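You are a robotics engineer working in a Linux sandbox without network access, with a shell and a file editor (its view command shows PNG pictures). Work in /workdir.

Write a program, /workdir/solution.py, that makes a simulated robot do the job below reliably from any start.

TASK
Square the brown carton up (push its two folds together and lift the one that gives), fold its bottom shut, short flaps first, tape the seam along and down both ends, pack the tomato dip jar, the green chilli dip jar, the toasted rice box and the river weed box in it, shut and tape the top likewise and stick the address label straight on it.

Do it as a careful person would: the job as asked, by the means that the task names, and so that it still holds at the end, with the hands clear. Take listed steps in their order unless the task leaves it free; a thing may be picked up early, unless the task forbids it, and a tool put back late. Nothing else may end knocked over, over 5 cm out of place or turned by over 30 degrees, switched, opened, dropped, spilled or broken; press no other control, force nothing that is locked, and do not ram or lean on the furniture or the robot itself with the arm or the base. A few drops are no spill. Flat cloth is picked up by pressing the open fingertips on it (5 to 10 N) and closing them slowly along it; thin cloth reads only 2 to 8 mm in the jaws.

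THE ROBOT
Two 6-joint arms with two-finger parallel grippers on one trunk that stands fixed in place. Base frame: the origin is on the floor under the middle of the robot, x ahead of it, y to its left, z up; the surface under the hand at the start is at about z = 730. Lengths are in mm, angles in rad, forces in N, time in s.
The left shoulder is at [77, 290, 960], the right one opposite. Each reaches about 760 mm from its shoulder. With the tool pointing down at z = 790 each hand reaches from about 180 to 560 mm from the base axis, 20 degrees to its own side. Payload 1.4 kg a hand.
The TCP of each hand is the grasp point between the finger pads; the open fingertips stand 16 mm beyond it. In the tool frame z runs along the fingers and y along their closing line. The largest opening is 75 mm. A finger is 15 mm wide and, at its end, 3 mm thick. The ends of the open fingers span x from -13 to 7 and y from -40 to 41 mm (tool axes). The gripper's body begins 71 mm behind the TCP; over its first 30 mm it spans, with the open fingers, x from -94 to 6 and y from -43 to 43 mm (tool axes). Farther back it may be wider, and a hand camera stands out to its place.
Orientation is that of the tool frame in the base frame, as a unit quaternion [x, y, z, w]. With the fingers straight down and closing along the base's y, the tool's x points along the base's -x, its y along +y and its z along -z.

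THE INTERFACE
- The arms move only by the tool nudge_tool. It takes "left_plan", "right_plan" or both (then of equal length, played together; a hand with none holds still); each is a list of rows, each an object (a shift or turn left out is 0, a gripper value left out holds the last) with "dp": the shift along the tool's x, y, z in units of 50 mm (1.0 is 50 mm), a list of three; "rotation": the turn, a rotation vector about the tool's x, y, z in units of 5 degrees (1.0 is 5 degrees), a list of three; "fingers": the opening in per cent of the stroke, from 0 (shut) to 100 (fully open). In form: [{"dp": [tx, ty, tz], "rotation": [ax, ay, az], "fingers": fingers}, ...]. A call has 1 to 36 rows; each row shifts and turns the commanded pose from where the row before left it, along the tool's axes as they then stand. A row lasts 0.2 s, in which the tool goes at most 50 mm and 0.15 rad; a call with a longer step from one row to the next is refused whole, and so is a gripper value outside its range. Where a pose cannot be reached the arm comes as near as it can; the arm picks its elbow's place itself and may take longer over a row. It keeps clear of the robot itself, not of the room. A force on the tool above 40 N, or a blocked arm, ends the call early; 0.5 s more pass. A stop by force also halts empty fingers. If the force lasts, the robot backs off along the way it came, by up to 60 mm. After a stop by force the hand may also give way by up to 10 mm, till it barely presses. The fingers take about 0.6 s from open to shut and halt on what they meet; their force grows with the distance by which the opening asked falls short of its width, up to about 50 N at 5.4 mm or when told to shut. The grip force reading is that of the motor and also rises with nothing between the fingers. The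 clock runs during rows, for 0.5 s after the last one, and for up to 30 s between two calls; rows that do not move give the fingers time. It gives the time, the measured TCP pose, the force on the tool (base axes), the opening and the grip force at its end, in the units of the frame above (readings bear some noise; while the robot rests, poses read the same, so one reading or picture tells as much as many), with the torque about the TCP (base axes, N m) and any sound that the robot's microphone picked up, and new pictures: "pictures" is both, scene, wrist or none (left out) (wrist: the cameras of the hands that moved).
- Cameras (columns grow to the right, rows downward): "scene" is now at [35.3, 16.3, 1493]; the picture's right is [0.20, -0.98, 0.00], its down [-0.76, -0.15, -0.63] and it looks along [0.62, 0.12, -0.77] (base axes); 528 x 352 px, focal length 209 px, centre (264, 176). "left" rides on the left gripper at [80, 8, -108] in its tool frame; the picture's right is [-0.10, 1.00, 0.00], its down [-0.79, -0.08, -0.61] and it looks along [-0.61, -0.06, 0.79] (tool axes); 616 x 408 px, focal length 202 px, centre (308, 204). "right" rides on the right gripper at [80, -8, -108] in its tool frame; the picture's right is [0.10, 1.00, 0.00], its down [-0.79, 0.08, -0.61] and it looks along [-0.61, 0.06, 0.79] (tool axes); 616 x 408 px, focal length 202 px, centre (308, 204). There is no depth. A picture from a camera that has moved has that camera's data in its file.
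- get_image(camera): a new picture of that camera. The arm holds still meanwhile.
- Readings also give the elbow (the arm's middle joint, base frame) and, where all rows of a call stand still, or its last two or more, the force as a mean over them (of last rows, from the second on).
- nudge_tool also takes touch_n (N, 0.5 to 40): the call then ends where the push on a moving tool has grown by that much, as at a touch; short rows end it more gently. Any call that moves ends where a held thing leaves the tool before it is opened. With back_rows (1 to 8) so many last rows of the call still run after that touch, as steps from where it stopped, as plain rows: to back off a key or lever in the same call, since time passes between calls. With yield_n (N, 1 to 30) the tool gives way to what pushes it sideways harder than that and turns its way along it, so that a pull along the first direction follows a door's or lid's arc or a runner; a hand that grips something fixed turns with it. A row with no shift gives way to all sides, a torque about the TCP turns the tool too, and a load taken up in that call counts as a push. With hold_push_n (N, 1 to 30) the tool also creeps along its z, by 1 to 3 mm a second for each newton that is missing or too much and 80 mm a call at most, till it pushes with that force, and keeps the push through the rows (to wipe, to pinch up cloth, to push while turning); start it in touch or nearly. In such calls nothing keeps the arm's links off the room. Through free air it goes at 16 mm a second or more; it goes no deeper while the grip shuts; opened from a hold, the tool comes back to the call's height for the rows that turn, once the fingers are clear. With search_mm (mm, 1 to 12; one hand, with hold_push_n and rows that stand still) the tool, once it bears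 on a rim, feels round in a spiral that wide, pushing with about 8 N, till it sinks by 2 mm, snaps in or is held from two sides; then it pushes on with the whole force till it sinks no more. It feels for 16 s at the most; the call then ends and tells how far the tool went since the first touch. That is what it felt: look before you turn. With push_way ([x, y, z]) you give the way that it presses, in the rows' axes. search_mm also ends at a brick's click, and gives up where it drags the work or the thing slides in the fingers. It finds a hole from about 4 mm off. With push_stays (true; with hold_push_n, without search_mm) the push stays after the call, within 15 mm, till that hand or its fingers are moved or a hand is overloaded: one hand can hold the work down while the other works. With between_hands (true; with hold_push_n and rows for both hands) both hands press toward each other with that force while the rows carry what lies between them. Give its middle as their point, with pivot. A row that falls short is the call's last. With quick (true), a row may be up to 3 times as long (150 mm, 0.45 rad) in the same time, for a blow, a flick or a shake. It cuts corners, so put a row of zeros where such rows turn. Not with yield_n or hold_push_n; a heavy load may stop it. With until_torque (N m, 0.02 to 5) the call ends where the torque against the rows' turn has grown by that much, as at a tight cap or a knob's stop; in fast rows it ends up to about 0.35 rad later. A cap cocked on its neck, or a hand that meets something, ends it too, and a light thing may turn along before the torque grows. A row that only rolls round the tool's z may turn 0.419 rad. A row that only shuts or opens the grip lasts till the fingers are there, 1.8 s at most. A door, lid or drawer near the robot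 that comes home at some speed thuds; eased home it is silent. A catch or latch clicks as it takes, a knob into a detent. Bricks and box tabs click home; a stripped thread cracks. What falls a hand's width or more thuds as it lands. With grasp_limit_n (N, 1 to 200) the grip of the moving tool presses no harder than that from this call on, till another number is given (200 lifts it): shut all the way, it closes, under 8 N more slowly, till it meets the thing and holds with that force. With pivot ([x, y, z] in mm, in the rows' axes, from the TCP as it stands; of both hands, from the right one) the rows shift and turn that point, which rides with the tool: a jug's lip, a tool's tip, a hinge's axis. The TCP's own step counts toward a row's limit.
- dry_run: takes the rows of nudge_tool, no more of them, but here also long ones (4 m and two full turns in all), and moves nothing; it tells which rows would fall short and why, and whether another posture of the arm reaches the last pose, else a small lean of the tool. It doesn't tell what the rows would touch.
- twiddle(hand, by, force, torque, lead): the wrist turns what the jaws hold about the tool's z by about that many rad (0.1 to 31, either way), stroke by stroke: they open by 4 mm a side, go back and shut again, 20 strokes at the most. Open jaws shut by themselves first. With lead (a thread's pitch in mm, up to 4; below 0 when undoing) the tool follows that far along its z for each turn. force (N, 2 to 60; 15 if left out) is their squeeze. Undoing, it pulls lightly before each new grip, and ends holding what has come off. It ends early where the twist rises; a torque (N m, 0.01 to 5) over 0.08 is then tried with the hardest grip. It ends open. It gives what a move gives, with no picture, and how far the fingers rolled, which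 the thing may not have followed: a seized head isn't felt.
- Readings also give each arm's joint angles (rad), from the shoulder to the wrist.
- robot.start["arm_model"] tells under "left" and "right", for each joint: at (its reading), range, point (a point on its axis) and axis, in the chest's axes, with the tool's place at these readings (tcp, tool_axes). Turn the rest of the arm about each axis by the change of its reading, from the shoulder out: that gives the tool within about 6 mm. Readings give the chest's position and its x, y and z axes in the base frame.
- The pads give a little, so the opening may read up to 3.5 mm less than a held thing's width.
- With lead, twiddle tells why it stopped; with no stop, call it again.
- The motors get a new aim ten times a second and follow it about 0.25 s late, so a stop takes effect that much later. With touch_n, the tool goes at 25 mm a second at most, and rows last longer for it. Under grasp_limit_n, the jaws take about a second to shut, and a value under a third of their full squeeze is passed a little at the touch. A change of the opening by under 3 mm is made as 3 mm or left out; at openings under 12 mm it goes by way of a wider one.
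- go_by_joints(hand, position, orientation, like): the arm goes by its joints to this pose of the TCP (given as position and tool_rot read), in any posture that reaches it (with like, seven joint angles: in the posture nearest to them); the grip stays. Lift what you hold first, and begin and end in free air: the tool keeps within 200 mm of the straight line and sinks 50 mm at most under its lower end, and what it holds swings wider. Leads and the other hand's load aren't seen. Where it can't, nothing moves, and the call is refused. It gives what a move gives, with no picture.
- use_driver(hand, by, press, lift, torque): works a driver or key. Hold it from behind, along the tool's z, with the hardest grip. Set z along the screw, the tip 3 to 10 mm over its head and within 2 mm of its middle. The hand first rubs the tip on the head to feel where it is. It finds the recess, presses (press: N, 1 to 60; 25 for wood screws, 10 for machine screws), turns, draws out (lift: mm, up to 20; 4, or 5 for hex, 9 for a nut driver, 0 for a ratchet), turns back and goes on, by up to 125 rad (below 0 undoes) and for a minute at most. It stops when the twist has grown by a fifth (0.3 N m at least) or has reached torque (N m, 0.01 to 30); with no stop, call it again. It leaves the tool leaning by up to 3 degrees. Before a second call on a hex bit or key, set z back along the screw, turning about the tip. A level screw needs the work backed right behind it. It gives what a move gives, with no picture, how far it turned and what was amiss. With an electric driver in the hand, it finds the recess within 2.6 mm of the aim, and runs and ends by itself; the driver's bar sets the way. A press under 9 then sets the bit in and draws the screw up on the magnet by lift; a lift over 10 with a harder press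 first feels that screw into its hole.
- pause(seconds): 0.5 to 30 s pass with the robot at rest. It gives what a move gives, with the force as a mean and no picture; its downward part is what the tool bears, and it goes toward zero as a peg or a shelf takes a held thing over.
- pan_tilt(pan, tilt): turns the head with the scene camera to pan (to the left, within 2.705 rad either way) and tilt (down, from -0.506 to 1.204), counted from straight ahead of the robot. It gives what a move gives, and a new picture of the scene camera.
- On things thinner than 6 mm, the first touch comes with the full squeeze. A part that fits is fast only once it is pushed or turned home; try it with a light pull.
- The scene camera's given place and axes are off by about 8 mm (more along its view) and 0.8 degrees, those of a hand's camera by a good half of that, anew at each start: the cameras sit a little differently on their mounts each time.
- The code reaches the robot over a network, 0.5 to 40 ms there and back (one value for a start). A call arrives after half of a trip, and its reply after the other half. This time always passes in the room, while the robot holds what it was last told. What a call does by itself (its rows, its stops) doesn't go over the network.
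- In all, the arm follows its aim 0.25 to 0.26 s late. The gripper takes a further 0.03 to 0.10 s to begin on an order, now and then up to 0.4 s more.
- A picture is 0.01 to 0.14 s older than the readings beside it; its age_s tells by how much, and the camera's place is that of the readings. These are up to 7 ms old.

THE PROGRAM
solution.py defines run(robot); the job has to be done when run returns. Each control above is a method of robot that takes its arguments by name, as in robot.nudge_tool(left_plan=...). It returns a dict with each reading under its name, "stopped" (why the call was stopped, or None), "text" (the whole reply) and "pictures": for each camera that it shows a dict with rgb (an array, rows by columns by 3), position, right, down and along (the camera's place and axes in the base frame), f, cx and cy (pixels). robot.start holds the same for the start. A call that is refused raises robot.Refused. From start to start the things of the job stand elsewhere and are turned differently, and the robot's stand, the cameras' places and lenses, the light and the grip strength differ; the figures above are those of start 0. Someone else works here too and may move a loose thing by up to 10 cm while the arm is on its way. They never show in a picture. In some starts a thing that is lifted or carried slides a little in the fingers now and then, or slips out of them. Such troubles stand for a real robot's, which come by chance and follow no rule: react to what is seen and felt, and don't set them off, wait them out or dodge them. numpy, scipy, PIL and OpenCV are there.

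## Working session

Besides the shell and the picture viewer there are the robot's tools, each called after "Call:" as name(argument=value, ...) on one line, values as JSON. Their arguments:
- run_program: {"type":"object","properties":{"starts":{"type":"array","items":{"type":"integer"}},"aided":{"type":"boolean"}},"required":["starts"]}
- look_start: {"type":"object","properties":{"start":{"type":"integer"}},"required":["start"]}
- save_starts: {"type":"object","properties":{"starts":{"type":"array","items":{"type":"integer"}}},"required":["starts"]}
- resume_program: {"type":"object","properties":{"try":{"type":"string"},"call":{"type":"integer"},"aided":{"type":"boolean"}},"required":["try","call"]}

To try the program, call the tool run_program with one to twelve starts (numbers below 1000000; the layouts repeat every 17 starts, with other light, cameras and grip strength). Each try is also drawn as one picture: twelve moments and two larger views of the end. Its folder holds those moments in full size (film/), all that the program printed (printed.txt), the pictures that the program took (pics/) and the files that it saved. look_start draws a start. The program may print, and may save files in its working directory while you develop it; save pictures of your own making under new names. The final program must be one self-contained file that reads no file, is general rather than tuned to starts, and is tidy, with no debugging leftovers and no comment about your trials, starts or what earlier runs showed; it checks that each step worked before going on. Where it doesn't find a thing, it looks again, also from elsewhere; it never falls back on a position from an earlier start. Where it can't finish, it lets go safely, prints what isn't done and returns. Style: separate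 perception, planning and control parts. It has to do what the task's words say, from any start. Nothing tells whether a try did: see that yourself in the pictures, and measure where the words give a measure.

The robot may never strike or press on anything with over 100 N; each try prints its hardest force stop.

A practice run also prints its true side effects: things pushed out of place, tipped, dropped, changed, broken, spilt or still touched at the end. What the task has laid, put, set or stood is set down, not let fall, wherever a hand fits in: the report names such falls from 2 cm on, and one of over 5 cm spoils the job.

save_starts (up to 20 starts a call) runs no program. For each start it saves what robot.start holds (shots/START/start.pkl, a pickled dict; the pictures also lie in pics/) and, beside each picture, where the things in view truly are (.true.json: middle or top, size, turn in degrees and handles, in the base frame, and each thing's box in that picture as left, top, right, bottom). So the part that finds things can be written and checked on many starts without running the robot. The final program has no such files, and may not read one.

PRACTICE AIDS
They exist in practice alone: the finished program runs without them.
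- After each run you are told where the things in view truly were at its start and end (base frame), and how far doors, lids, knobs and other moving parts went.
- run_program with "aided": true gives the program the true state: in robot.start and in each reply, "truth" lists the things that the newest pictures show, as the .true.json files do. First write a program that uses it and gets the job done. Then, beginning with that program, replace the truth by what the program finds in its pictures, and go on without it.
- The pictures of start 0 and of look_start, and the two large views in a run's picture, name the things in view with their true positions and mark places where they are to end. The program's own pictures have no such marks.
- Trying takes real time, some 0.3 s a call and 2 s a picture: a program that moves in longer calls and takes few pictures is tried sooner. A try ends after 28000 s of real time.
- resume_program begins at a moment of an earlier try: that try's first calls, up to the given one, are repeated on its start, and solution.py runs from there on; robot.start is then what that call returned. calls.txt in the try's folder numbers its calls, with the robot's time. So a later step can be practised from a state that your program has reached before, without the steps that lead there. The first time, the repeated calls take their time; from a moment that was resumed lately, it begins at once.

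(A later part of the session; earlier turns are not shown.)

```bash
cd /workdir && cat src/40_control.py src/63_taping.py src/37_taping.py
```

```text
# ======================================================================
# Control
# ======================================================================

class Arm:
    """One arm's state: what it was told, and where it truly is."""

    def __init__(self, name, start):
        self.name = name
        chain = Chain(name, start["arm_model"][name])
        reading = self.reading(start)
        self.model = ArmModel(chain, reading.inverse() * View(name, start["pictures"][name]).given)
        self.read(start)
        self.fingers = 100 * min(1, self.width / 75)
        self.load, self.held, self.holds = (0.0, np.zeros(3)), None, None
        self.forget_command()

    def reading(self, reply):
        rotation = Rotation.from_quat(reply[self.name + "_tool_rot"]).as_matrix()
        return Pose(reply[self.name + "_position"], rotation)

    def read(self, reply):
        chain = self.model.chain
        q = np.array(reply[self.name + "_joint angles"])[chain.JOINTS]
        self.read_pose = self.reading(reply)
        self.q_read = q + np.clip(chain.inverse(self.read_pose)[0] - q, -0.001, 0.001)
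        self.force = np.array(reply[self.name + "_ft_force"], float)
        self.width = reply[self.name + "_grip_width"]

    def forget_command(self):
        """Take the arm's present place for its command."""
        self.command, self.q_command = self.read_pose, self.q_read
        self.q_goal = self.model.true_joints(self.q_read)
        self.lead, self.push = np.zeros(6), np.zeros(3)
        self.trim, self.adrift, self.told_fingers = np.zeros(6), True, None

    def take(self, thing, hold):
        """Note that the hand holds a thing, both being where they are now."""
        hold.pose = thing.pose.inverse() * self.pose
        self.holds, self.held = (thing, hold), thing.balls(self.pose)
        self.load = (thing.WEIGHT, hold.pose.local(thing.BALANCE))

    def unload(self):
        """Note that the held thing's weight rests on something else."""
        self.load, self.trim = (0.0, np.zeros(3)), np.zeros(6)

    @property
    def lost_hold(self):
        return self.holds is not None and abs(self.width - self.holds[0].GIRTH) > 10

    def carrying(self, q):
        """How far the joints must lead to bear what the hand holds."""
        weight, at = self.load
        return self.model.lead(q, weight * Z, at) if weight else 0

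    @property
    def q_flexed(self):
        """The read joints, with the links' flex under the present load."""
        model = self.model
        load = (self.q_command - self.q_read) * model.STIFFNESS
        load -= np.clip(load, -0.04 * model.STIFFNESS ** 0.6, 0.04 * model.STIFFNESS ** 0.6)
        return self.q_read + model.sag(self.q_read) - load * model.FLEX

    @property
    def q(self):
        return self.q_flexed + self.model.calibration[:6]

    @property
    def pose(self):
        return self.model.forward(self.q)

    @property
    def goal(self):
        return self.model.forward(self.q_goal)

    @property
    def busy(self):
        return self.holds is not None or bool(self.push.any())

    @property
    def opening(self):
        """The opening that the fingers have, or will have."""
        return max(self.width, 0.75 * self.fingers)

    def balls(self, poses=None, opening=None):
        """The balls that fill the arm at its goal, or at each of some poses."""
        q = self.q_goal if poses is None else self.model.inverse(Pose.stack(poses))[0]
        return body_balls(self.model, q, self.opening if opening is None else opening, self.held)

    def error(self, at=FINGERTIP):
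        """The force that would bring a point of the tool to its goal."""
        return self.model.stiffness(self.q, at) @ (self.goal(at) - self.pose(at))

    def lead_of(self, push, at):
        """How far the command must lead the tool to exert a force."""
        return norm(np.linalg.solve(self.model.stiffness(self.q, at), push))

    @property
    def lag(self):
        """From where the tool is to where it should be."""
        return self.goal.p - self.pose.p


class Go:
    """A waypoint: a pose or joint angles, the opening in mm, and a force to exert."""

    def __init__(self, to=None, opening=None, push=None, at=FINGERTIP):
        self.to, self.opening, self.push, self.at = to, opening, push, at


class Rig:
    """Moves the arms in true coordinates and takes calibrated pictures."""

    def __init__(self, robot):
        self.robot = robot
        self.left, self.right = Arm("left", robot.start), Arm("right", robot.start)
        self.arms = {"left": self.left, "right": self.right}
        self.calibration = Calibration({name: arm.model for name, arm in self.arms.items()})
        self.balances = {name: View(name, picture).balance() for name, picture in robot.start["pictures"].items()}
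        self.heard = ""

    def call(self, control, **arguments):
        try:
            reply = getattr(self.robot, control)(**arguments)
        except self.robot.Refused as refusal:
            raise Trouble(f"the robot refused a call: {refusal}") from None
        if "left_position" in reply:
            for arm in self.arms.values():
                arm.read(reply)
        self.heard += "".join(line for line in reply["text"].splitlines() if line.startswith("heard"))
        return reply

    def look(self, camera):
        view = View(camera, self.call("get_image", camera=camera)["pictures"][camera])
        if camera in self.arms:
            view.q, view.opening = self.arms[camera].q_flexed, self.arms[camera].width
        view.pose = self.calibration.camera(view)
        view.cast, view.table_level = self.balances[camera]
        view.blockers = np.vstack([np.column_stack(body_balls(arm.model, arm.q, arm.width, arm.held))
                                   for arm in self.arms.values()])
        return view

    def move(self, left=None, right=None, speed=150, spin=0.6, rest=0, **options):
        """Lead one or both arms through waypoints together."""
        ways = {arm: way if isinstance(way, list) else [way]
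                for arm, way in ((self.left, left), (self.right, right)) if way is not None}
        steps = {arm: [(arm.q_goal, arm.lead, arm.fingers)] for arm in ways}
        for i in range(max(map(len, ways.values()))):
            legs = {arm: way[i] if i < len(way) else Go() for arm, way in ways.items()}
            legs = {arm: leg if isinstance(leg, Go) else Go(leg) for arm, leg in legs.items()}
            count = max(self.rows_needed(arm, steps[arm][-1], leg, speed / 5, spin / 5)
                        for arm, leg in legs.items())
            for arm, leg in legs.items():
                steps[arm] += self.interpolate(arm, steps[arm][-1], leg, count)
                arm.push = arm.push if leg.push is None else leg.push
        steps = {arm: rows[1:] + rows[-1:] * rest for arm, rows in steps.items()}
        for first in range(0, len(next(iter(steps.values()))), 36):
            self.play({arm: rows[first:first + 36] for arm, rows in steps.items()}, options)

    @staticmethod
    def lead_for(arm, q, leg, lead):
        if leg.push is None:
            return lead
        lead = arm.model.lead(q, leg.push, leg.at)
        return lead / np.maximum(1, arm.model.strain(lead))

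    @staticmethod
    def joints_along(arm, q, leg, parts):
        if leg.to is None:
            return np.tile(q, (len(parts), 1))
        if isinstance(leg.to, np.ndarray):
            return q + (leg.to - q) * parts[:, None]
        joints, margin = arm.model.inverse(arm.model.forward(q).towards(leg.to, parts))
        if margin[parts > 0].min() < -0.08:
            raise Trouble(f"the {arm.name} hand cannot reach a place")
        return joints

    def rows_needed(self, arm, before, leg, shift, angle):
        q, lead, _ = before
        parts = np.linspace(0, 1, 9)
        joints = self.joints_along(arm, q, leg, parts)
        joints = joints + lead + (self.lead_for(arm, joints, leg, lead) - lead) * parts[:, None]
        poses = arm.model.forward(joints)
        length, turned = 8 * np.max(poses[:-1].gap(poses[1:]), 1)
        swing = 8 * np.abs(np.diff(joints, axis=0)).max()
        return max(1, int(np.ceil(max(length / shift, turned / angle, swing / 0.25) - 1e-6)))

    def interpolate(self, arm, before, leg, count):
        q, lead, fingers = before
        if leg.opening is not None:
            fingers = float(np.clip(leg.opening / 0.75, 0, 100))
        parts = np.arange(1, count + 1) / count
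        joints = self.joints_along(arm, q, leg, parts)
        leads = lead + (self.lead_for(arm, joints, leg, lead) - lead) * parts[:, None]
        return [(q, lead, fingers) for q, lead in zip(joints, leads)]

    def play(self, steps, options):
        plans, ends = {}, {}
        for arm, rows in steps.items():
            plan, command, fingers, chain = [], arm.command, arm.told_fingers, arm.model.chain
            for q, lead, opening in rows:
                q_command = np.clip(arm.model.read_joints(q) + lead + arm.carrying(q) + arm.trim,
                                    chain.low + 0.003, chain.high - 0.003)
                pose = chain.forward(q_command)
                length, angle = command.gap(pose)
                pose = command.towards(pose, min(1, 49 / (length + 1e-6), 0.148 / (angle + 1e-6)))
                step = command.inverse() * pose
                plan.append({"dp": (step.p / 50).tolist(),
                             "rotation": (np.degrees(log_rot(step.R)) / 5).tolist()})
                if opening != fingers:
                    plan[-1]["fingers"] = fingers = opening
                command = pose
            plans[arm.name + "_plan"], ends[arm] = plan, (command, q_command, *rows[-1])
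        reply = self.call("nudge_tool", **plans, **options)
        shortfalls = [float(mm) + 200 * float(rad) for mm, rad in re.findall(r"short by ([\d.]+) mm and ([\d.]+) rad", reply["text"])]
        for arm, end in ends.items():
            arm.command, arm.q_command, arm.q_goal, arm.lead, arm.fingers = end
            arm.told_fingers, arm.adrift = arm.fingers, arm.adrift or bool(shortfalls)
            if reply["stopped"]:
                arm.forget_command()
        if reply["stopped"]:
            raise Trouble(f"a move ended early: {reply['stopped']}")
        if max(shortfalls, default=0) > 45:
            raise Trouble("a place was out of reach")

    def anchor(self, arm):
        """In free air, give the command as an absolute pose: stops and limits make it drift."""
        arm.trim, arm.adrift = np.zeros(6), False
        arm.q_command = arm.model.read_joints(arm.q_goal) + arm.carrying(arm.q_goal)
        arm.command = arm.model.chain.forward(arm.q_command)
        reply = self.call("go_by_joints", hand=arm.name, position=arm.command.p.tolist(),
                          orientation=Rotation.from_matrix(arm.command.R).as_quat().tolist(),
                          like=np.insert(arm.q_command, 2, 0).tolist())
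        if reply["stopped"]:
            arm.forget_command()
            raise Trouble(f"a move ended early: {reply['stopped']}")

    def settle(self, *arms, within=1.0, tries=3):
        """In free air, make up for friction and load till the tools are at their goals."""
        for _ in range(tries):
            late = [arm for arm in arms if np.linalg.norm(arm.lag) > within]
            if not late:
                return
            for arm in late:
                arm.trim = np.clip(arm.trim + 0.9 * (arm.q_goal - arm.q), -0.2, 0.2)
            self.move(**{arm.name: Go() for arm in late})

    def bear(self, speed=120, **legs):
        """Move tools that rest on something and change their forces, in steps that the robot allows."""
        arms = {self.arms[name]: leg for name, leg in legs.items()}
        before = {arm: (arm.goal, arm.push) for arm in arms}
        steps = max(arm.lead_of(leg.push - arm.push, leg.at) / (26 if arm.lead_of(leg.push, leg.at) < 70 else 13)
                    for arm, leg in arms.items())
        for part in np.linspace(0, 1, 2 + int(steps))[1:]:
            self.move(speed=speed, **{arm.name: Go(arms[arm].to and pose.towards(arms[arm].to, part), arms[arm].opening,
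                                                   push + (arms[arm].push - push) * part, arms[arm].at)
                                      for arm, (pose, push) in before.items()})

    def grip(self, arm, opening, **options):
        self.move(**{arm.name: Go(opening=opening)}, rest=1, **options)

    # ---------------------------------------------------------------- taping

    def take_gun(self, plan):
        """Pick the gun up. The plan gives a hold and anything else, and that is returned."""
        def approach(gun):
            hold, _ = chosen = plan()
            return chosen, lambda gun: {hold.arm: Go(hold.hover(gun.pose), hold.opening)}

        gun, (hold, rest) = self.approach("tape gun", approach)
        self.gun_home = self.gun_home or gun.pose
        self.pick(gun, hold)
        return rest

    def lay_gun(self, goal):
        self.locate(self.set_down(self.right, goal), self.right)

    def haul_gun(self, touch, goal):
        """Slide the gun by its roll."""
        def hover(gun):
            return {self.right: Go(touch.pose(gun.pose, 30 * Z), 60)}

        gun, _ = self.approach("tape gun", lambda gun: (None, hover))
        self.gun_home = self.gun_home or gun.pose
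        self.drag(gun.pose, goal, {self.right: touch}, self.plan.HAULING)
        self.locate(gun.at(goal), self.right)

    def tape(self, end):
        """Shut the long flaps and tape them: up the right wall, along the seam and down the left wall."""
        plan, right = self.plan, self.right
        self.keep_in_place(end)
        stroke = plan.stroke(end)
        if not plan.takes_gun(stroke.hold):
            if not plan.gun_holds(self.world["tape gun"].pose):
                self.haul_gun(*plan.gun_haul(self.world["tape gun"].pose))
            self.lay_gun(self.take_gun(lambda: plan.gun_turn_for(stroke.hold)))
        rest = self.take_gun(lambda: (stroke.hold, self.world["tape gun"].pose))
        stroke.hold = right.holds[1]
        self.go(right, stroke.poses(self.carton, stroke.waiting)[0])
        touch = self.shut_flaps(stroke)
        self.go(right, stroke.poses(self.carton, stroke.first)[0])
        self.rig.settle(right)
        self.eyes.check_grip(right)
        self.lead_gun(stroke, touch)
        self.lay_gun(rest)
        self.check_tape(end)

    def check_tape(self, end):
        """See that the long flaps have stayed down, and that the seam and both tails show tape."""
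        self.park(self.right)
        shut = self.eyes.find_among([self.carton.sealed(end), self.carton.relaxed()])
        if not shut or end not in shut.taped:
            raise Trouble(f"the {end} did not stay shut")
        seam, shares = shut.seam(end), [self.eyes.taped_share("scene", end, 0)]
        for arm, side in ((self.right, -1), (self.left, 1)) * bool(shares[0] > 0.92):
            for q in self.plan.lookouts(arm, seam((108 * side, 0, -30)), 1, (150, 240), 30, 1.2 * side * seam.R[:, 0]):
                self.go(arm, q)
                shares.append(self.eyes.taped_share(arm.name, end, side))
                self.park(arm)
        if shares[0] <= 0.92 or min(shares) < 0.7:
            raise Trouble(f"the tape on the {end} has a gap")

    def return_gun(self):
        def at_home():
            return self.gun_home is None or np.all(np.less(self.world["tape gun"].pose.gap(self.gun_home), (25, 0.25)))

        if at_home():
            return
        touch, goal = (None, self.gun_home) if self.plan.gun_holds(self.gun_home) else self.plan.gun_haul(self.gun_home)
        if self.plan.gun_holds(self.world["tape gun"].pose):
            self.lay_gun(self.take_gun(lambda: self.plan.gun_turn(Pose.stack([goal]))))
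        if touch:
            self.haul_gun(touch, self.gun_home)
        if not at_home():
            raise Trouble("the tape gun is not in its place")

    def lead_gun(self, stroke, shutting):
        """The left hand holds the flaps shut till the tape does, and then the carton while its left wall is taped."""
        plan, left = self.plan, self.left
        self.roll(stroke, stroke.first, shutting, plan.HOLDING)
        self.lift_off(left, shutting)
        self.park(left)
        self.roll(stroke, stroke.middle)
        steadying, seam = plan.steadying(stroke), self.carton.seam(stroke.end)
        self.go(left, steadying.pose(seam, 25 * Z), 0)
        self.rig.settle(left, within=2)
        self.move(left, [steadying.pose(seam), Go(push=-plan.LIGHT * Z, at=steadying.tip)], speed=50)
        self.roll(stroke, stroke.last, steadying, plan.LIGHT)
        self.lift_off(left, steadying)
        self.park(left)
        self.roll(stroke, stroke.leaving)

    def roll(self, stroke, steps, touch=None, least=0):
        """Lead the gun's roller through some steps. The left hand, if it has a touch on the carton, bears the roller's push.

        If the carton gives way to the roller all the same, the rest of the stroke follows it."""
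        arm, drag, given = self.right, 0.3, 0 * X
        roller = stroke.hold.pose.local(Gun.ROLLER)
        for step in steps:
            angle, force = step[3:]
            inward, ahead = vec((cos(angle), 0, -sin(angle)), (sin(angle), 0, cos(angle))) @ self.carton.seam(stroke.end).R.T
            if not force:
                self.world.put(self.carton.at(self.carton.pose.moved(given)))
            press = force * (self.plan.veering(self.carton.seam(stroke.end), touch) if angle == 180 and force else inward)
            legs = {arm: Go(stroke.poses(self.carton, [step])[0], push=press + drag * (force > 0) * ahead, at=roller)}
            if touch:
                legs[self.left] = Go(push=self.plan.holding(press, least), at=touch.tip)
            self.bear(legs, speed=45)
            lag = arm.goal(roller) - arm.pose(roller)
            drag = np.clip(drag + 0.6 * (lag @ ahead) / arm.lead_of(ahead, roller), 0, 2)
            given = inward * (force > 0 and angle != 90) * np.interp(-lag @ inward, (2, 6, 50), (0, 9, 53))
            if norm(lag + given) > 28:
                raise Trouble("the roller left its way")


class Stroke:
    """The way of the gun's roller over a shut end: up the right wall, along the seam and down the left wall.

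    A step is: along the seam, height over it, the gun's tilt, the way of pressing (90 is down), and the force.
    The roller goes round the corners unloaded, since the soft arm would let it snap over them.
    At the end the gun tilts till its blade cuts the tape."""
    FIRST, FORCE, WEIGHT = 5.5, 7.0, 7.5

    def __init__(self, end, hold, tilt):
        self.end, self.hold, first, force, weight = end, hold, self.FIRST, self.FORCE, self.WEIGHT
        self.waiting = ((-165, -45, -8, 0, 0),)
        self.first = ((-145, -60, -8, 0, 0), (-120.5, -60, -8, 0, 0), (-120.5, -60, -8, 0, first), (-120.5, -36, -8, 0, first),
                      (-120.5, -13, -8, 0, first), (-120.5, -13, -8, 0, 0), (-123, 24, -8, 0, 0), (-92, 24, -8, 90, 0),
                      (-92, 13, -8, 90, 0), (-92, 13, -8, 90, weight), (-60, 13, -4, 90, weight), (-20, 13, 0, 90, weight))
        self.middle = ((20, 13, 18, 90, weight), (58, 13, 37, 90, weight), (80, 13, 48, 90, weight), (96, 13, 56, 90, weight),
                       (96, 14, 57, 90, 0), (124, 16, (57 + tilt) / 2, 90, 0), (124, -14, tilt, 180, 0))
        low = np.maximum(tilt - 8, 57)
        self.last = ((120.5, -14, tilt, 180, 0), (120.5, -14, tilt, 180, force), (120.5, -38, (tilt + low) / 2, 180, force),
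                     (120.5, -62, low, 180, force), (120.5, -62, 45, 180, 4), (125, -62, 33, 180, 4), (125, -62, 33, 180, 0))
        self.leaving = ((160, -50, 35, 180, 0),)

    def poses(self, carton, steps):
        """The tool's poses at some steps."""
        seam, turns = carton.seam(self.end), [ry(step[2]) @ axes(Y, -Z) for step in steps]
        return [seam * Pose(vec(step[0], 0, step[1]) - R @ Gun.ROLLER, R) * self.hold.pose for step, R in zip(steps, turns)]


class TapingPlanner(ClosingPlanner):
    """Plans the work with the tape gun, which the right hand holds from behind."""
    HOLDING, LIGHT, HAULING = 9.5, 2.0, 10.0

    @staticmethod
    def gun_grips(along, yaw, pitch):
        return Pose(np.stack(np.broadcast_arrays(along, -16.0, 27.0), -1), down(yaw, pitch))

    def gun_demand(self, poses):
        """The right hand takes up or lays down the gun."""
        space = self.space(self.right, 55, touch=[World.TOP], skip=["tape gun"], other=None)
        space.held = None
        return Demand(space, [poses.backed(70), poses, poses.moved(30 * Z)], 10, 0.15)

    def stroke(self, end):
        """The stroke that is within reach with a hold near the gun's weight, and its handle low under the left arm."""
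        along, pitch, tilt = grid((-62, -76, -90), range(-8, -33, -6), (58, 66, 74, 82))
        strokes = Stroke(end, Hold(self.right, self.gun_grips(along, 180, pitch), 55, 70), tilt)
        poses = strokes.poses(self.world["carton"], strokes.waiting + strokes.first[::6] + strokes.middle[::2] + strokes.last[::3] + strokes.leaving)
        demand = Demand(self.space(self.right, 22, skip=["tape gun"], other=None), poses, 20, 0.25)
        row = choose("lead the tape gun", [demand], -along / 200 - pitch / 400 - tilt / 100)
        return Stroke(end, Hold(self.right, strokes.hold.pose[row], 55, 70), tilt[row])

    def takes_gun(self, hold):
        return bool(ranked([self.gun_demand(Pose.stack([self.world["tape gun"].pose * hold.pose]))], 0))

    def gun_holds(self, pose):
        """The holds from ahead on the gun at a pose, each with its score."""
        along, pitch = grid((-48, -60), (0, 15, 30, 45))
        grips, cost = self.gun_grips(along, 0, pitch), np.abs(pitch - 25) / 200 - along / 200
        return [(Hold(self.right, grips[row], 55, 70), score)
                for row, score in ranked([self.gun_demand(pose * grips)], cost, len(cost))]

    def gun_turn(self, goals, costs=0, demands=()):
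        """A hold from ahead on the gun, and the one of some poses to which it is carried."""
        return best_of([(score + merit, hold, goals[i]) for hold, merit in self.gun_holds(self.world["tape gun"].pose)
                        for i, score in ranked([self.gun_demand(goals * hold.pose), *demands], costs)], "turn the tape gun")

    def gun_haul(self, home):
        """Open fingertips on the gun's roll, to slide it between a home where its handle is out of reach and a pose where it is not."""
        gun, solids = self.world["tape gun"], self.world.solids("table", "tape gun")
        dx, dy, yaw, pitch = grid(range(0, 201, 25), range(-200, 101, 25), range(0, 360, 30), (0, 15, 30))
        shifts, touch = np.column_stack([dx, dy, 0 * dx]), Touch(Gun.ROLL + 28 * Z, down(yaw, pitch), vec(6.5, 0, 16))
        goals = home.moved(shifts)
        gap = np.min([gun.gap(solids, home.moved(part * shifts)) for part in (0.5, 1)], 0)
        inset = self.world.table.inset(goals[:, None](vec(Gun.ROLL, Gun.ROLLER))).min(1)
        demands = [Demand(self.space(self.right, 60, skip=[gun.name], other=None),
                          [touch.pose(home, 30 * Z), touch.pose(home), touch.pose(goals)], 12, 0.15),
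                   self.gun_demand(goals * self.gun_grips(-48, 0, 0))]
        cost = norm(shifts) / 600 + np.abs(shifts @ home.R[:, 1]) / 300 + pitch / 200 + np.maximum(0, 30 - gap) / 50
        row = choose("reach the tape gun", demands, np.where((gap > 5) & (inset > 30), cost, np.inf))
        return Touch(touch.point, touch.R[row], touch.tip), goals[row]

    def gun_turn_for(self, hold):
        """How to turn the gun so that it can be taken with a hold from behind."""
        gun = self.world["tape gun"]
        dx, dy, yaw = grid(range(-90, 241, 30), range(-120, 91, 30), range(20, 91, 10))
        goals = Pose(gun.pose(Gun.BALANCE) + np.column_stack([dx, dy, 0 * dx]), rz(yaw)) * Pose(-Gun.BALANCE)
        gap = gun.gap([*self.world.solids("table", gun.name), self.work_room(self.place_of(self.world["carton"]))[0]], goals)
        inset = self.world.table.inset(goals[:, None](vec(Gun.ROLL, Gun.ROLLER, (-30, -3, 0)))).min(1)
        cost = np.hypot(dx, dy) / 600 + yaw / 400 + np.maximum(0, 40 - gap) / 100 + np.maximum(0, 50 - inset) / 100
        return self.gun_turn(goals, np.where((gap > 8) & (inset > 15), cost, np.inf), [self.gun_demand(goals * hold.pose)])

    def beside_gun(self, what, touch, opening, cost, stroke, steps, presses):
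        """The best of some touches of the left hand on a shut end, while the gun is at some steps.

        The robot keeps its arms apart by their commands, which lead the pressing hands by far."""
        carton, left, right = self.world["carton"].sealed(stroke.end), self.left, self.right
        seam, poses = carton.seam(stroke.end), stroke.poses(carton, steps)
        demands = [Demand(self.space(left, opening, touch=[carton], other=joined(right.balls(poses, 22))),
                          [touch.pose(seam, 25 * Z), touch.pose(seam)], 15, 0.2)]
        for press, least in presses:
            other = body_balls(right.model, right.model.inverse(right.model.leading(
                Pose.stack(poses), press, stroke.hold.pose.local(Gun.ROLLER)))[0], 22)
            leading = left.model.leading(touch.pose(seam), self.holding(press, least), touch.tip)
            demands.append(Demand(Space(left.model, 0, [], other=joined(other)), [leading], 55, 0.05))
        strain = left.model.strain(left.model.lead(demands[0].q[:, 1], self.holding(press), touch.tip))[:, 0]
        row = choose(what, demands, cost + strain / 4 + 3 * np.maximum(0, strain - 1) + slipperiness(touch.R, -Z))
        return Touch(touch.point[row], touch.R[row], touch.tip[row])

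    def shutting(self, stroke):
        """The left hand's fingertips astride the seam, where they hold both long flaps down."""
        seam = self.world["carton"].seam(stroke.end)
        along, lean = grid((55, 70, 85), range(20, 41, 4))
        R = seam.R @ axes(np.column_stack([-sin(lean), 0 * lean, -cos(lean)]), X)
        touch = Touch(np.column_stack([along, 0 * along, 0 * along]), R, np.tile((6.5, 0, 16), (len(R), 1)))
        presses = ((0 * X, self.HOLDING), (-Stroke.WEIGHT * Z, self.HOLDING))
        return self.beside_gun("hold the flaps shut", touch, 60, along / 500 - lean / 100, stroke, stroke.first[-1:], presses)

    def steadying(self, stroke):
        """A left fingertip on the shut end, which holds the carton against the roller on its left wall."""
        seam = self.world["carton"].seam(stroke.end)
        turns = aims(self.left, seam.p, range(10, 71, 10), range(-60, 61, 15))
        turns = turns[slipperiness(turns, -Z) < 1.5]
        along, aside, row = grid((-25, 0, 25, 50), (-10, -30, -50), range(len(turns)))
        R = turns[row.astype(int)]
        touch = Touch(np.column_stack([along, aside, 0 * along]), R, foremost(R, -Z))
        presses = ((0 * X, self.LIGHT), (-Stroke.FORCE * seam.R[:, 0], self.LIGHT))
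        return self.beside_gun("steady the carton", touch, 0, -aside / 200, stroke, stroke.last[::3], presses)

    @staticmethod
    def veering(seam, touch):
        """The roller's push on the left wall for each newton of it. It veers toward the steadying fingertip,
        lest the carton turn about that."""
        along, aside, _ = touch.point
        return seam.R @ vec(-1, np.clip(0.7 * aside / (Carton.HALF[0] - along), -0.45, 0.45), 0)

    def holding(self, press, least=HOLDING):
        """The left hand's force on the carton while the roller presses on it. The table bears the rest."""
        sideways = press * (1, 1, 0)
        return -np.interp(norm(sideways), (0, Stroke.FIRST), (least, self.HOLDING)) * Z - 0.72 * sideways
```

```bash
cd /workdir && grep -n "^class \|^def " src/10_geometry.py | tr '\n' ' '; echo; sed -n '/^class Pose/,/^class Solid/p' src/10_geometry.py; sed -n '/^class Thing/,/^class Label/p' src/10_geometry.py
```

```text
18:class Trouble(Exception): 22:def vec(*values): 26:def norm(v): 30:def unit(v): 34:def cross(a, b): 38:def apply(R, v): 43:def about(axis, radians): 54:def rx(degrees): 58:def ry(degrees): 62:def rz(degrees): 66:def sin(degrees): 70:def cos(degrees): 74:def exp_rot(v): 78:def log_rot(R): 82:def wrap(degrees, period=360): 86:def heading(v): 90:def axes(z, x): 97:def down(yaw=0, pitch=0, roll=0): 102:def grid(*ranges): 107:class Pose: 159:def twist(before, after): 164:def twisted(pose, change): 168:def on_table(x, y, yaw, height=0.0): 175:def finger_outline(): 185:def foremost(R, way): 190:def tip_pose(point, R, tip=FINGERTIP): 195:class Chain: 246:class ArmModel: 322:class Solid: 363:class Cloud: 378:def block(xs, ys, zs): 384:def distance(solids, points): 394:class Thing: 429:class Gripped(Thing): 440:class Jar(Thing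): 446:class Packet(Thing): 459:class Label(Thing): 478:class Gun(Thing): 492:class Carton(Thing): 
class Pose:
    """A place and an orientation, or an array of them."""

    def __init__(self, p=(0, 0, 0), R=np.eye(3)):
        p, R = np.asarray(p, float), np.asarray(R, float)
        if p.shape[:-1] != R.shape[:-2]:
            shape = np.broadcast_shapes(p.shape[:-1], R.shape[:-2])
            p, R = np.broadcast_to(p, shape + (3,)), np.broadcast_to(R, shape + (3, 3))
        self.p, self.R = p, R

    @staticmethod
    def stack(poses, axis=0):
        return Pose(np.stack(np.broadcast_arrays(*[pose.p for pose in poses]), axis),
                    np.stack(np.broadcast_arrays(*[pose.R for pose in poses]), axis))

    def __mul__(self, other):
        return Pose(self(other.p), self.R @ other.R)

    def __call__(self, points):
        return apply(self.R, points) + self.p

    def __getitem__(self, index):
        return Pose(self.p[index], self.R[index])

    def inverse(self):
        R = np.swapaxes(self.R, -1, -2)
        return Pose(-apply(R, self.p), R)

    def local(self, points):
        return apply(np.swapaxes(self.R, -1, -2), points - self.p)

    def moved(self, shift):
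        return Pose(self.p + shift, self.R)

    def backed(self, distance):
        """Drawn back along its own z."""
        return self.moved(-distance * self.R[..., 2])

    def turned(self, R, centre):
        return Pose(centre + apply(R, self.p - centre), R @ self.R)

    def towards(self, other, part):
        part = np.asarray(part, float)[..., None]
        return Pose(self.p + (other.p - self.p) * part,
                    self.R @ exp_rot(log_rot(self.R.T @ other.R) * part))

    def gap(self, other):
        """Distance in mm and angle in radians to another pose."""
        cosine = ((self.R * other.R).sum((-1, -2)) - 1) / 2
        return norm(other.p - self.p), np.arccos(np.clip(cosine, -1, 1))


def twist(before, after):
    """The shift and the turn, in base axes, from one pose to another."""
    return np.concatenate([after.p - before.p, log_rot(after.R @ before.R.T)])


def twisted(pose, change):
    return Pose(pose.p + change[:3], exp_rot(change[3:6]) @ pose.R)


def on_table(x, y, yaw, height=0.0):
    return Pose(np.stack(np.broadcast_arrays(x, y, TABLE + height), -1), rz(yaw))


FINGERTIP = vec(0, 0, 16)


def finger_outline():
    """Points on the four long edges of the shut fingers, in the tool's frame; the tip's corners first."""
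    z, back, side = grid(range(16, -40, -2), (0, 1), (1, -1))
    x = np.where(back, np.interp(-z, (-16, 0, 20, 35, 45), (-13, -22, -42, -62, -94)), 6.5)
    return np.column_stack([x, side * np.interp(-z, (-16, 20, 55), (3, 10, 25)), z])


FINGER = finger_outline()


def foremost(R, way):
    """The corner of the shut fingertips that leads along a way."""
    return FINGER[np.argmax(apply(np.swapaxes(R, -1, -2), way) @ FINGER[:4].T, -1)]


def tip_pose(point, R, tip=FINGERTIP):
    """The tool pose that puts a point of the tool at a place."""
    return Pose(point - apply(R, tip), R)


class Chain:
    """An arm's kinematics as its motors tell them."""
    JOINTS = [0, 1, 3, 4, 5, 6]
    SHOULDER, UPPER, FORE, WRIST, HAND = 20.0, 264.0, vec(245, 0, 60), 74.0, vec(44, 0, 166.3)
    FOLDED_ELBOW = 2.55
    TOOL = np.array([[0.0, 0, 1], [0, 1, 0], [-1, 0, 0]])

    def __init__(self, name, model):
        self.side = 1 if name == "right" else -1
        self.base = vec(60, -300 * self.side, 960)
        self.low, self.high = np.array(model["range"])[self.JOINTS].T
        self.high[2] = min(self.high[2], self.FOLDED_ELBOW)

    def links(self, q):
        """The tool's pose, and a point and the direction of each joint's axis."""
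        q = np.moveaxis(q, -1, 0)
        yaw = about(2, self.side * q[0])
        upper = yaw @ about(1, q[1])
        fore = upper @ about(1, q[2] - np.pi / 2)
        link = fore @ about(1, q[3])
        wrist = link @ about(2, self.side * (np.pi / 2 - q[4]))
        tool = wrist @ about(0, self.side * q[5]) @ self.TOOL
        points = self.base + np.cumsum(np.stack(
            [0 * yaw[..., 0], self.SHOULDER * yaw[..., 0], self.UPPER * upper[..., 2],
             fore @ self.FORE, self.WRIST * link[..., 0], 0 * yaw[..., 0]], -2), -2)
        directions = np.stack([self.side * yaw[..., 2], yaw[..., 1], yaw[..., 1], yaw[..., 1],
                               -self.side * link[..., 2], self.side * wrist[..., 0]], -2)
        return Pose(points[..., 5, :] + tool @ self.HAND, tool), points, directions

    def forward(self, q):
        return self.links(q)[0]

    def inverse(self, pose):
        """Joint angles for poses, regardless of their ranges, and the reach that is to spare."""
        wrist = pose(-self.HAND) - self.base
        yaw = np.arctan2(wrist[..., 1], wrist[..., 0])
        R = about(2, -yaw) @ pose.R @ self.TOOL.T
        pitch = np.arctan2(-R[..., 2, 0], R[..., 0, 0])
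        swing = np.arcsin(np.clip(R[..., 1, 0], -1, 1))
        roll = np.arctan2(-R[..., 1, 2], R[..., 1, 1])
        ahead = norm(wrist[..., :2]) - self.SHOULDER - self.WRIST * np.cos(pitch)
        up = wrist[..., 2] + self.WRIST * np.sin(pitch)
        span, fore = np.hypot(ahead, up), norm(self.FORE)
        bend = np.arccos(np.clip((span ** 2 - self.UPPER ** 2 - fore ** 2) / (2 * self.UPPER * fore), -1, 1))
        shoulder = np.arctan2(ahead, up) - np.arctan2(fore * np.sin(bend), self.UPPER + fore * np.cos(bend))
        elbow = bend + np.arctan2(self.FORE[2], self.FORE[0])
        q = [self.side * yaw, shoulder, elbow, pitch - shoulder - elbow + np.pi / 2,
             np.pi / 2 - self.side * swing, self.side * roll]
        return np.stack(q, -1), self.UPPER + fore - span


class ArmModel:
    """The true arm: the chain with its calibration, its flex and its camera's mount."""
    STIFFNESS = vec(80, 80, 80, 10.5, 10.5, 10.5)
    FLEX = 0.15 / STIFFNESS
    GIVE = 1 / STIFFNESS + FLEX
    SAG = np.radians([0, 0.3, 0.4, 1.0, 1.0, 0])
    SPREAD = np.concatenate([np.radians([0.6, 0.5, 0.9, 3.5, 2.5, 1.3]), [20] * 3,
                             [3, 3, 6], np.radians([0.5] * 3)])

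    def __init__(self, chain, mount):
        self.chain, self.given_mount = chain, mount
        self.calibration = np.zeros(15)

    def sag(self, q):
        tool, points, directions = self.chain.links(q)
        hand, forearm = tool((-40, 0, -110))[..., None, :], points[..., 2:4, :].mean(-2, keepdims=True)
        lever = -cross(directions, hand - points)[..., 2]
        lever[..., :3] -= cross(directions, forearm - points)[..., :3, 2]
        return self.SAG * lever / 300

    def true_joints(self, q_read):
        return q_read + self.calibration[:6] + self.sag(q_read)

    def read_joints(self, q):
        return q - self.calibration[:6] - self.sag(q)

    def links(self, q):
        tool, points, directions = self.chain.links(q)
        shift = self.calibration[6:9]
        return tool.moved(shift), points + shift, directions

    def forward(self, q):
        return self.links(q)[0]

    def inverse(self, pose):
        """Joint angles for poses, and how far (rad) they stay within the arm's limits."""
        q, spare = self.chain.inverse(pose.moved(-self.calibration[6:9]))
        return q, np.minimum(self.margin(q), spare / 80)

    def margin(self, q):
        offset = self.calibration[:6]
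        return np.minimum(q - self.chain.low - np.maximum(offset, 0),
                          self.chain.high + np.minimum(offset, 0) - q).min(-1)

    def torques(self, q, force, at=(0, 0, 0)):
        """Joint torques with which a point of the tool exerts a force."""
        tool, points, directions = self.links(q)
        return cross(directions, tool(at)[..., None, :] - points) @ np.asarray(force, float) / 1000

    def lead(self, q, force, at):
        """How far the joints' command must lead for a point of the tool to exert a force."""
        return self.torques(q, force, at) * self.GIVE

    def strain(self, lead):
        """The wrist's share of the lead that the robot allows before it takes the arm for blocked."""
        return np.abs(lead[..., 3:4]) / 0.18

    def leading(self, pose, force, at):
        """Where the command stands while a point of the tool at a pose exerts a force."""
        q = self.inverse(pose)[0]
        return self.forward(q + self.lead(q, force, at))

    def stiffness(self, q, at):
        """Force per mm at a point of the tool."""
        levers = self.torques(q, np.eye(3), at)
        return np.linalg.inv(1000 * levers.T @ (levers * self.GIVE[:, None]))

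    def mount(self, calibration=None):
        c = self.calibration if calibration is None else calibration
        return self.given_mount * Pose(c[9:12], exp_rot(c[12:15]))

    def camera(self, q_sagged, calibration):
        tool = self.chain.forward(q_sagged + calibration[:6]).moved(calibration[6:9])
        return tool * self.mount(calibration)


class Solid:
class Thing:
    """A rigid thing: the solids that fill it, and those (marks) that show its paints."""
    PRINT, SQUEEZE, GIRTH = 0.0, 200.0, 45.0
    WEIGHT, BALANCE = 0.0, np.zeros(3)
    SLIP = vec(6, 0.5, 6, *np.radians([0.5, 5, 0.5]))

    def __init__(self, name, shape, paints=(), marks=None, turns=range(0, 180, 15)):
        self.name, self.shape, self.paints, self.turns = name, shape, paints, turns
        self.marks, self.pose = marks or shape, on_table(0, 0, 0)

    def at(self, pose):
        other = copy.copy(self)
        other.pose = pose
        return other

    def changed(self, change):
        return self.at(twisted(self.pose, change))

    def bodies(self):
        return [self.pose(mark.vertices()) for mark in self.marks]

    def solids(self):
        return [solid.placed(self.pose) for solid in self.shape]

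    def balls(self, frame):
        """Balls that stand in for the thing, in the frame of the hand that carries it."""
        return np.vstack([solid.placed(frame.inverse()).balls(24) for solid in self.solids()])

    def gap(self, solids, poses=None):
        """How far the thing is from some solids, or would be at each of some poses."""
        balls = np.vstack([solid.balls(36) for solid in self.shape])
        poses = self.pose if poses is None else poses[:, None]
        return (distance(solids, poses(balls[:, :3])) - balls[:, 3]).min(-1) - 5


class Gripped(Thing):
    """A thing in a hand. It shifts and turns along the tool's axes."""

    def __init__(self, thing, grip, tool):
        super().__init__(thing.name, thing.shape, thing.paints, thing.marks)
        self.pose, self.tool = tool * grip.inverse(), tool

    def changed(self, change):
        return self.at(self.tool * twisted(Pose(), change) * self.tool.inverse() * self.pose)


class Jar(Thing):
    def __init__(self, name, paint):
        super().__init__(name, [Solid(Pose((0, 0, 33)), (52, 52, 66), True)], [paint],
                         [Solid(Pose((0, 0, 58.5)), (43.5, 43.5, 15), True)], turns=[0])


class Packet(Thing):
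    """A small box. A white print, so many mm long, parts its paint."""
    PRINT, SQUEEZE, GIRTH = 50.0, 12.0, 42.0

    def __init__(self, name, paint, size):
        middle = Pose((0, 0, size[2] / 2))
        super().__init__(name, [Solid(middle, size)], [paint, "white"], [Solid(middle, vec(*size) - (1, 1.5, 1))])


GOODS = [Jar("tomato dip jar", "red"), Jar("green chilli dip jar", "green"),
         Packet("toasted rice box", "yellow", (45, 75, 40)), Packet("river weed box", "teal", (45, 85, 35))]


class Label(Thing):
```

```bash
cd /workdir && cat src/65_label.py; cat devh.py | sed -n 1,181p | grep -n "def \|^class " | tr '\n' ' '; grep -n "Table\|find_table\|def \|^class " fake.py | head -70
```

```text
    # ---------------------------------------------------------------- the label

    def stick_label(self):
        """Lay the label on the carton, pin it there while the fingers leave it, and press all of it on."""
        arm, label = self.left, self.world.things.get("address label")
        if label and self.carton.contains(label):
            return
        if label:
            self.keep_in_place("top")
            self.take_label()
        hold, slope = arm.holds[1], self.slope
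        self.go(arm, self.plan.laying(self.plan.label_place(), hold.pose, slope, 90))
        self.rig.settle(arm)
        if not self.eyes.check_grip(arm) and label and self.eyes.find(label):
            self.release(hold)
            raise Trouble("the label stayed on its feeder")
        self.locate(self.carton, arm)
        place = self.plan.label_place()
        self.move(arm, self.plan.laying(place, hold.pose, slope, 70), speed=50)
        self.world.put(Label().at(place))
        for height in (35, 9):
            self.rig.settle(arm, within=1.5, tries=1)
            self.move(arm, self.plan.laying(place, hold.pose, slope, height), speed=50)
        self.rig.settle(arm, within=1.5, tries=1)
        arm.held = None
        touch, (pin,) = self.plan.dab(place, [(0, 15)])
        self.press_on(touch, pin)
        self.rig.grip(arm, 12)
        arm.holds = None
        self.move(arm, [arm.goal.moved(-50 * place.R[:, 1]), arm.goal.moved(50 * Z - 70 * place.R[:, 1])], speed=35)
        self.lift_off(self.right, touch)
        self.park(arm)

    def take_label(self):
        def plan(label):
            hold, _ = chosen = self.plan.label_grip()
            return chosen, lambda label: {arm: Go(hold.hover(label.pose).moved(60 * Z), hold.opening)}

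        arm = self.left
        label, (hold, self.slope) = self.approach("address label", plan)
        grip, back = label.pose * hold.pose, -label.pose.R[:, 1]
        self.world.put(label.feeder())
        self.move(arm, hold.hover(label.pose), speed=80)
        self.rig.settle(arm)
        self.grasp(label, hold)
        self.move(arm, [grip.moved(25 * back + 10 * Z), grip.moved(60 * back + 60 * Z)], speed=50)
        arm.take(label.drooping(arm.pose), hold)
        del self.world.things[label.name]

    def press_on(self, touch, frame):
        arm = self.right
        self.go(arm, touch.pose(frame, 25 * Z), 0)
        self.rig.settle(arm, within=2, tries=1)
        self.move(arm, touch.pose(frame), speed=60)
        self.bear({arm: Go(push=-6 * Z, at=touch.tip)})

    def smooth_label(self):
        """Press the label on all over, and see that it lies straight and within the carton's top."""
        touch, frames = self.plan.dab(self.world["address label"].pose, self.plan.DABS)
        for frame in frames:
            self.press_on(touch, frame)
            self.lift_off(self.right, touch)
        self.park(self.right)
        seam = self.locate(self.carton).seam("top")
        fit = self.eyes.fit([self.rig.look("scene")], self.world["address label"])
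        if not fit:
            raise Trouble("the label was not seen on the carton")
        corners = seam.local(fit.thing.bodies()[0])
        if abs(fit.thing.pose.R[:, 0] @ seam.R[:, 0]) > sin(6) or (np.abs(corners[:, :2]) > Carton.HALF[::2] + 3).any():
            raise Trouble("the label does not lie straight on the carton")
10:def plain(o): 19:def unplain(o): 30:def log(*a): LOG.append(f"[{DevRig.n}] " + " ".join(map(str, a))) 31:def say(*a): log(*a); print(LOG[-1]) 34:def describe(t): 42:def true_carton(seen): 57:class DevRig(Rig): 60:    def __init__(self, robot): 63:    def call(self, control, **k): 71:    def play(self, steps, options): 75:    def look(self, camera): 81:class DevJob(Job): 82:    def __init__(self, robot): 97:        def logged(thing, *arms, **k): 105:    def mark(self, name, loud=True): 113:    def steps(self): 117:    def persist(self, words, method, *details): 118:        def logged(*a): 129:    def peek(self, tag="", cam="scene"): 132:    def save(self): 137:def _trace(cls, *names): 139:        def wrapped(self, *a, _f=getattr(cls, name), _n=name, **k): 145:def brief(r): 165:def run(robot): 176:def main(j): say("undone", j.do()) 5:def one(S):
9:        def __init__(s):
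11:        def rep(s):
18:        def nudge_tool(s,**k):
27:        def go_by_joints(s,hand,position,orientation,like):
29:        def __getattr__(s,n): return lambda **k: s.rep()
30:    def find(self,thing,*a,**k): return self.world.put(thing)
31:    def survey(j):
```

```bash
cd /workdir && for d in runs/122_start*; do echo "== $d"; grep -n "other arm" $d/log.txt | cut -c1-260 | head -8; done; sed -n 57,135p devh.py
```

```text
== runs/122_start34
344:[379]    >> right hand out of reach, approached as far as the arm can: row 9 (row 9: the arm would meet the other arm; short by 6.0 mm and 0.017 rad)
346:[380]    >> right hand out of reach, approached as far as the arm can: row 1 (row 1: the arm would meet the other arm; short by 9.0 mm and 0.035 rad)
940:[981]    >> left hand out of reach, approached as far as the arm can: row 3 (row 3: the arm would meet the other arm; short by 9.0 mm and 0.0 rad)
== runs/122_start35
== runs/122_start36
== runs/122_start38
== runs/122_start39
411:[455]    >> left hand out of reach, approached as far as the arm can: row 2 (row 2: the arm would meet the other arm; short by 3.0 mm and 0.017 rad)
413:[456]    >> left hand out of reach, approached as far as the arm can: row 1 (row 1: the arm would meet the other arm; short by 4.0 mm and 0.017 rad)
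416:[457]    >> left hand out of reach, approached as far as the arm can: row 1 (row 1: the arm would meet the other arm; short by 5.0 mm and 0.017 rad)
== runs/122_start40
== runs/122_start41
== runs/122_start42
== runs/122_start43
385:[430]    >> left hand out of reach, approached as far as the arm can: row 3 (row 3: the arm would meet the other arm; short by 8.0 mm and 0.0 rad)
== runs/122_start44
== runs/122_start47
== runs/122_start49
407:[454]    >> right hand out of reach, approached as far as the arm can: row 8 (row 8: the arm would meet the other arm; short by 9.0 mm and 0.035 rad)
409:[455]    >> right hand out of reach, approached as far as the arm can: row 1 (row 1: the arm would meet the other arm; short by 7.0 mm and 0.035 rad)
class DevRig(Rig):
    n = 0

    def __init__(self, robot):
        super().__init__(robot); ARMS.update(self.arms); self.views, self.seen = open("views.pkl", "wb"), {}

    def call(self, control, **k):
        r = super().call(control, **k); DevRig.n += 1; self.last = r
        if r.get("truth"): self.seen = {t["name"]: t for t in r["truth"]}
        for l in r["text"].split("\n"):
            if l and not l.startswith(("stopped", "taken", "time", "left_", "right_", "chest", "head", "pictures", "left joints", "right joints", "truth")) and "so far" not in l: log("   >>", l[:200])
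        if r.get("stopped"): log("   STOP", r["stopped"][:200])
        return r

    def play(self, steps, options):
        try: super().play(steps, options)
        finally: log("    ", *[f"{a.name[0].upper()} {a.pose(FINGERTIP).round(0)} lag{(a.goal(FINGERTIP) - a.pose(FINGERTIP)).round(0)}" + f" p{a.push.round(0)} F{a.force.round(0)}" * bool(a.push.any()) + f" w{a.width:.1f}" + f" J{np.abs(a.q_command - a.q_read).max():.2f}@{np.abs(a.q_command - a.q_read).argmax()}" * bool(np.abs(a.q_command - a.q_read).max() > .11) for a in steps])

    def look(self, camera):
        v = super().look(camera)
        pickle.dump(plain(dict({k: x for k, x in vars(v).items() if k != "cache"}, n=self.n, truth=self.last.get("truth"))), self.views)
        return v


class DevJob(Job):
    def __init__(self, robot):
        real, self.snaps = robot.start, {}
        self.S = int(os.getcwd().split("start")[-1].split("/")[0]) if "start" in os.getcwd() else START
        if RESUME:
            self.snaps = pickle.load(open(f"/workdir/runs/{RESUME[0].replace('*', str(self.S))}/snaps.pkl", "rb"))
            robot.start = self.snaps["start"]
        self.snaps["start"] = robot.start
        super().__init__(DevRig(robot)); robot.start = real
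        if RESUME:
            s = unplain(self.snaps[RESUME[1]]); DevRig.n = s["n"]
            self.snaps = {k: v for k, v in self.snaps.items() if k == "start" or v["n"] <= s["n"]}
            for h, a in self.rig.arms.items(): vars(a).update(s[h]); a.model.calibration = s["cal"][h]
            self.rig.calibration.scene = s["cal"]["scene"]; vars(self.world).update(s["world"]); vars(self).update(s["job"])
        find = self.eyes.find

        def logged(thing, *arms, **k):
            seen = find(thing, *arms, **k); t = ""
            if isinstance(thing, Carton): t = describe(true_carton(self.rig.seen))
            else: t = [(v["centre"], v["yaw"], v["tilt"]) for n, v in self.rig.seen.items() if n.endswith(thing.name)]
            log("find", [a.name for a in arms], describe(seen), "| moved", seen and (seen.pose.p - thing.pose.p).round(0), "| TRUE", t)
            return seen
        self.eyes.find = logged

    def mark(self, name, loud=True):
        s = {h: {k: getattr(a, k) for k in KEEP} for h, a in self.rig.arms.items()}
        s.update(n=DevRig.n, cal={"scene": self.rig.calibration.scene, **{h: a.model.calibration for h, a in self.rig.arms.items()}}, world=vars(self.world),
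                 job={k: v for k, v in vars(self).items() if k not in ("rig", "left", "right", "world", "eyes", "plan", "snaps", "S", "_names") and not callable(v) or isinstance(v, Pose)})
        self.snaps[name] = plain(s); (say if loud else log)("==", name)

    MARKS = "survey square up1 fold1 tape1 up2 tomato chilli rice weed fold2 tape2 stuck label".split()

    def steps(self):
        steps = super().steps(); self._names = {s[0]: m for s, m in zip(steps, self.MARKS)}
        return steps[self.MARKS.index(RESUME[1]) + 1 if RESUME else 0:self.MARKS.index(STOP) + 1 if STOP else None]

    def persist(self, words, method, *details):
        def logged(*a):
            try: return method(*a)
            except Exception as e:
                log(traceback.format_exc()) if not isinstance(e, Trouble) else 0
                log("!!", self._names.get(words, words), repr(e)[:150], *[f"{f.name}:{f.lineno}" for f in traceback.extract_tb(e.__traceback__)[1:]])
                if self.attempt + 1 >= TRIES: raise SystemExit
                raise
        done = super().persist(words, logged, *details)
        if done and words in self._names: self.mark(self._names[words], False)
        return done

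    def peek(self, tag="", cam="scene"):
        self.rig.look(cam); log(tag, "TRUE", describe(true_carton(self.rig.seen)))

    def save(self):
        pickle.dump(self.snaps, open("snaps.pkl", "wb")); self.rig.views.flush()
        open("log.txt", "w").write("\n".join(LOG) + "\n"); print("calls", DevRig.n)
```

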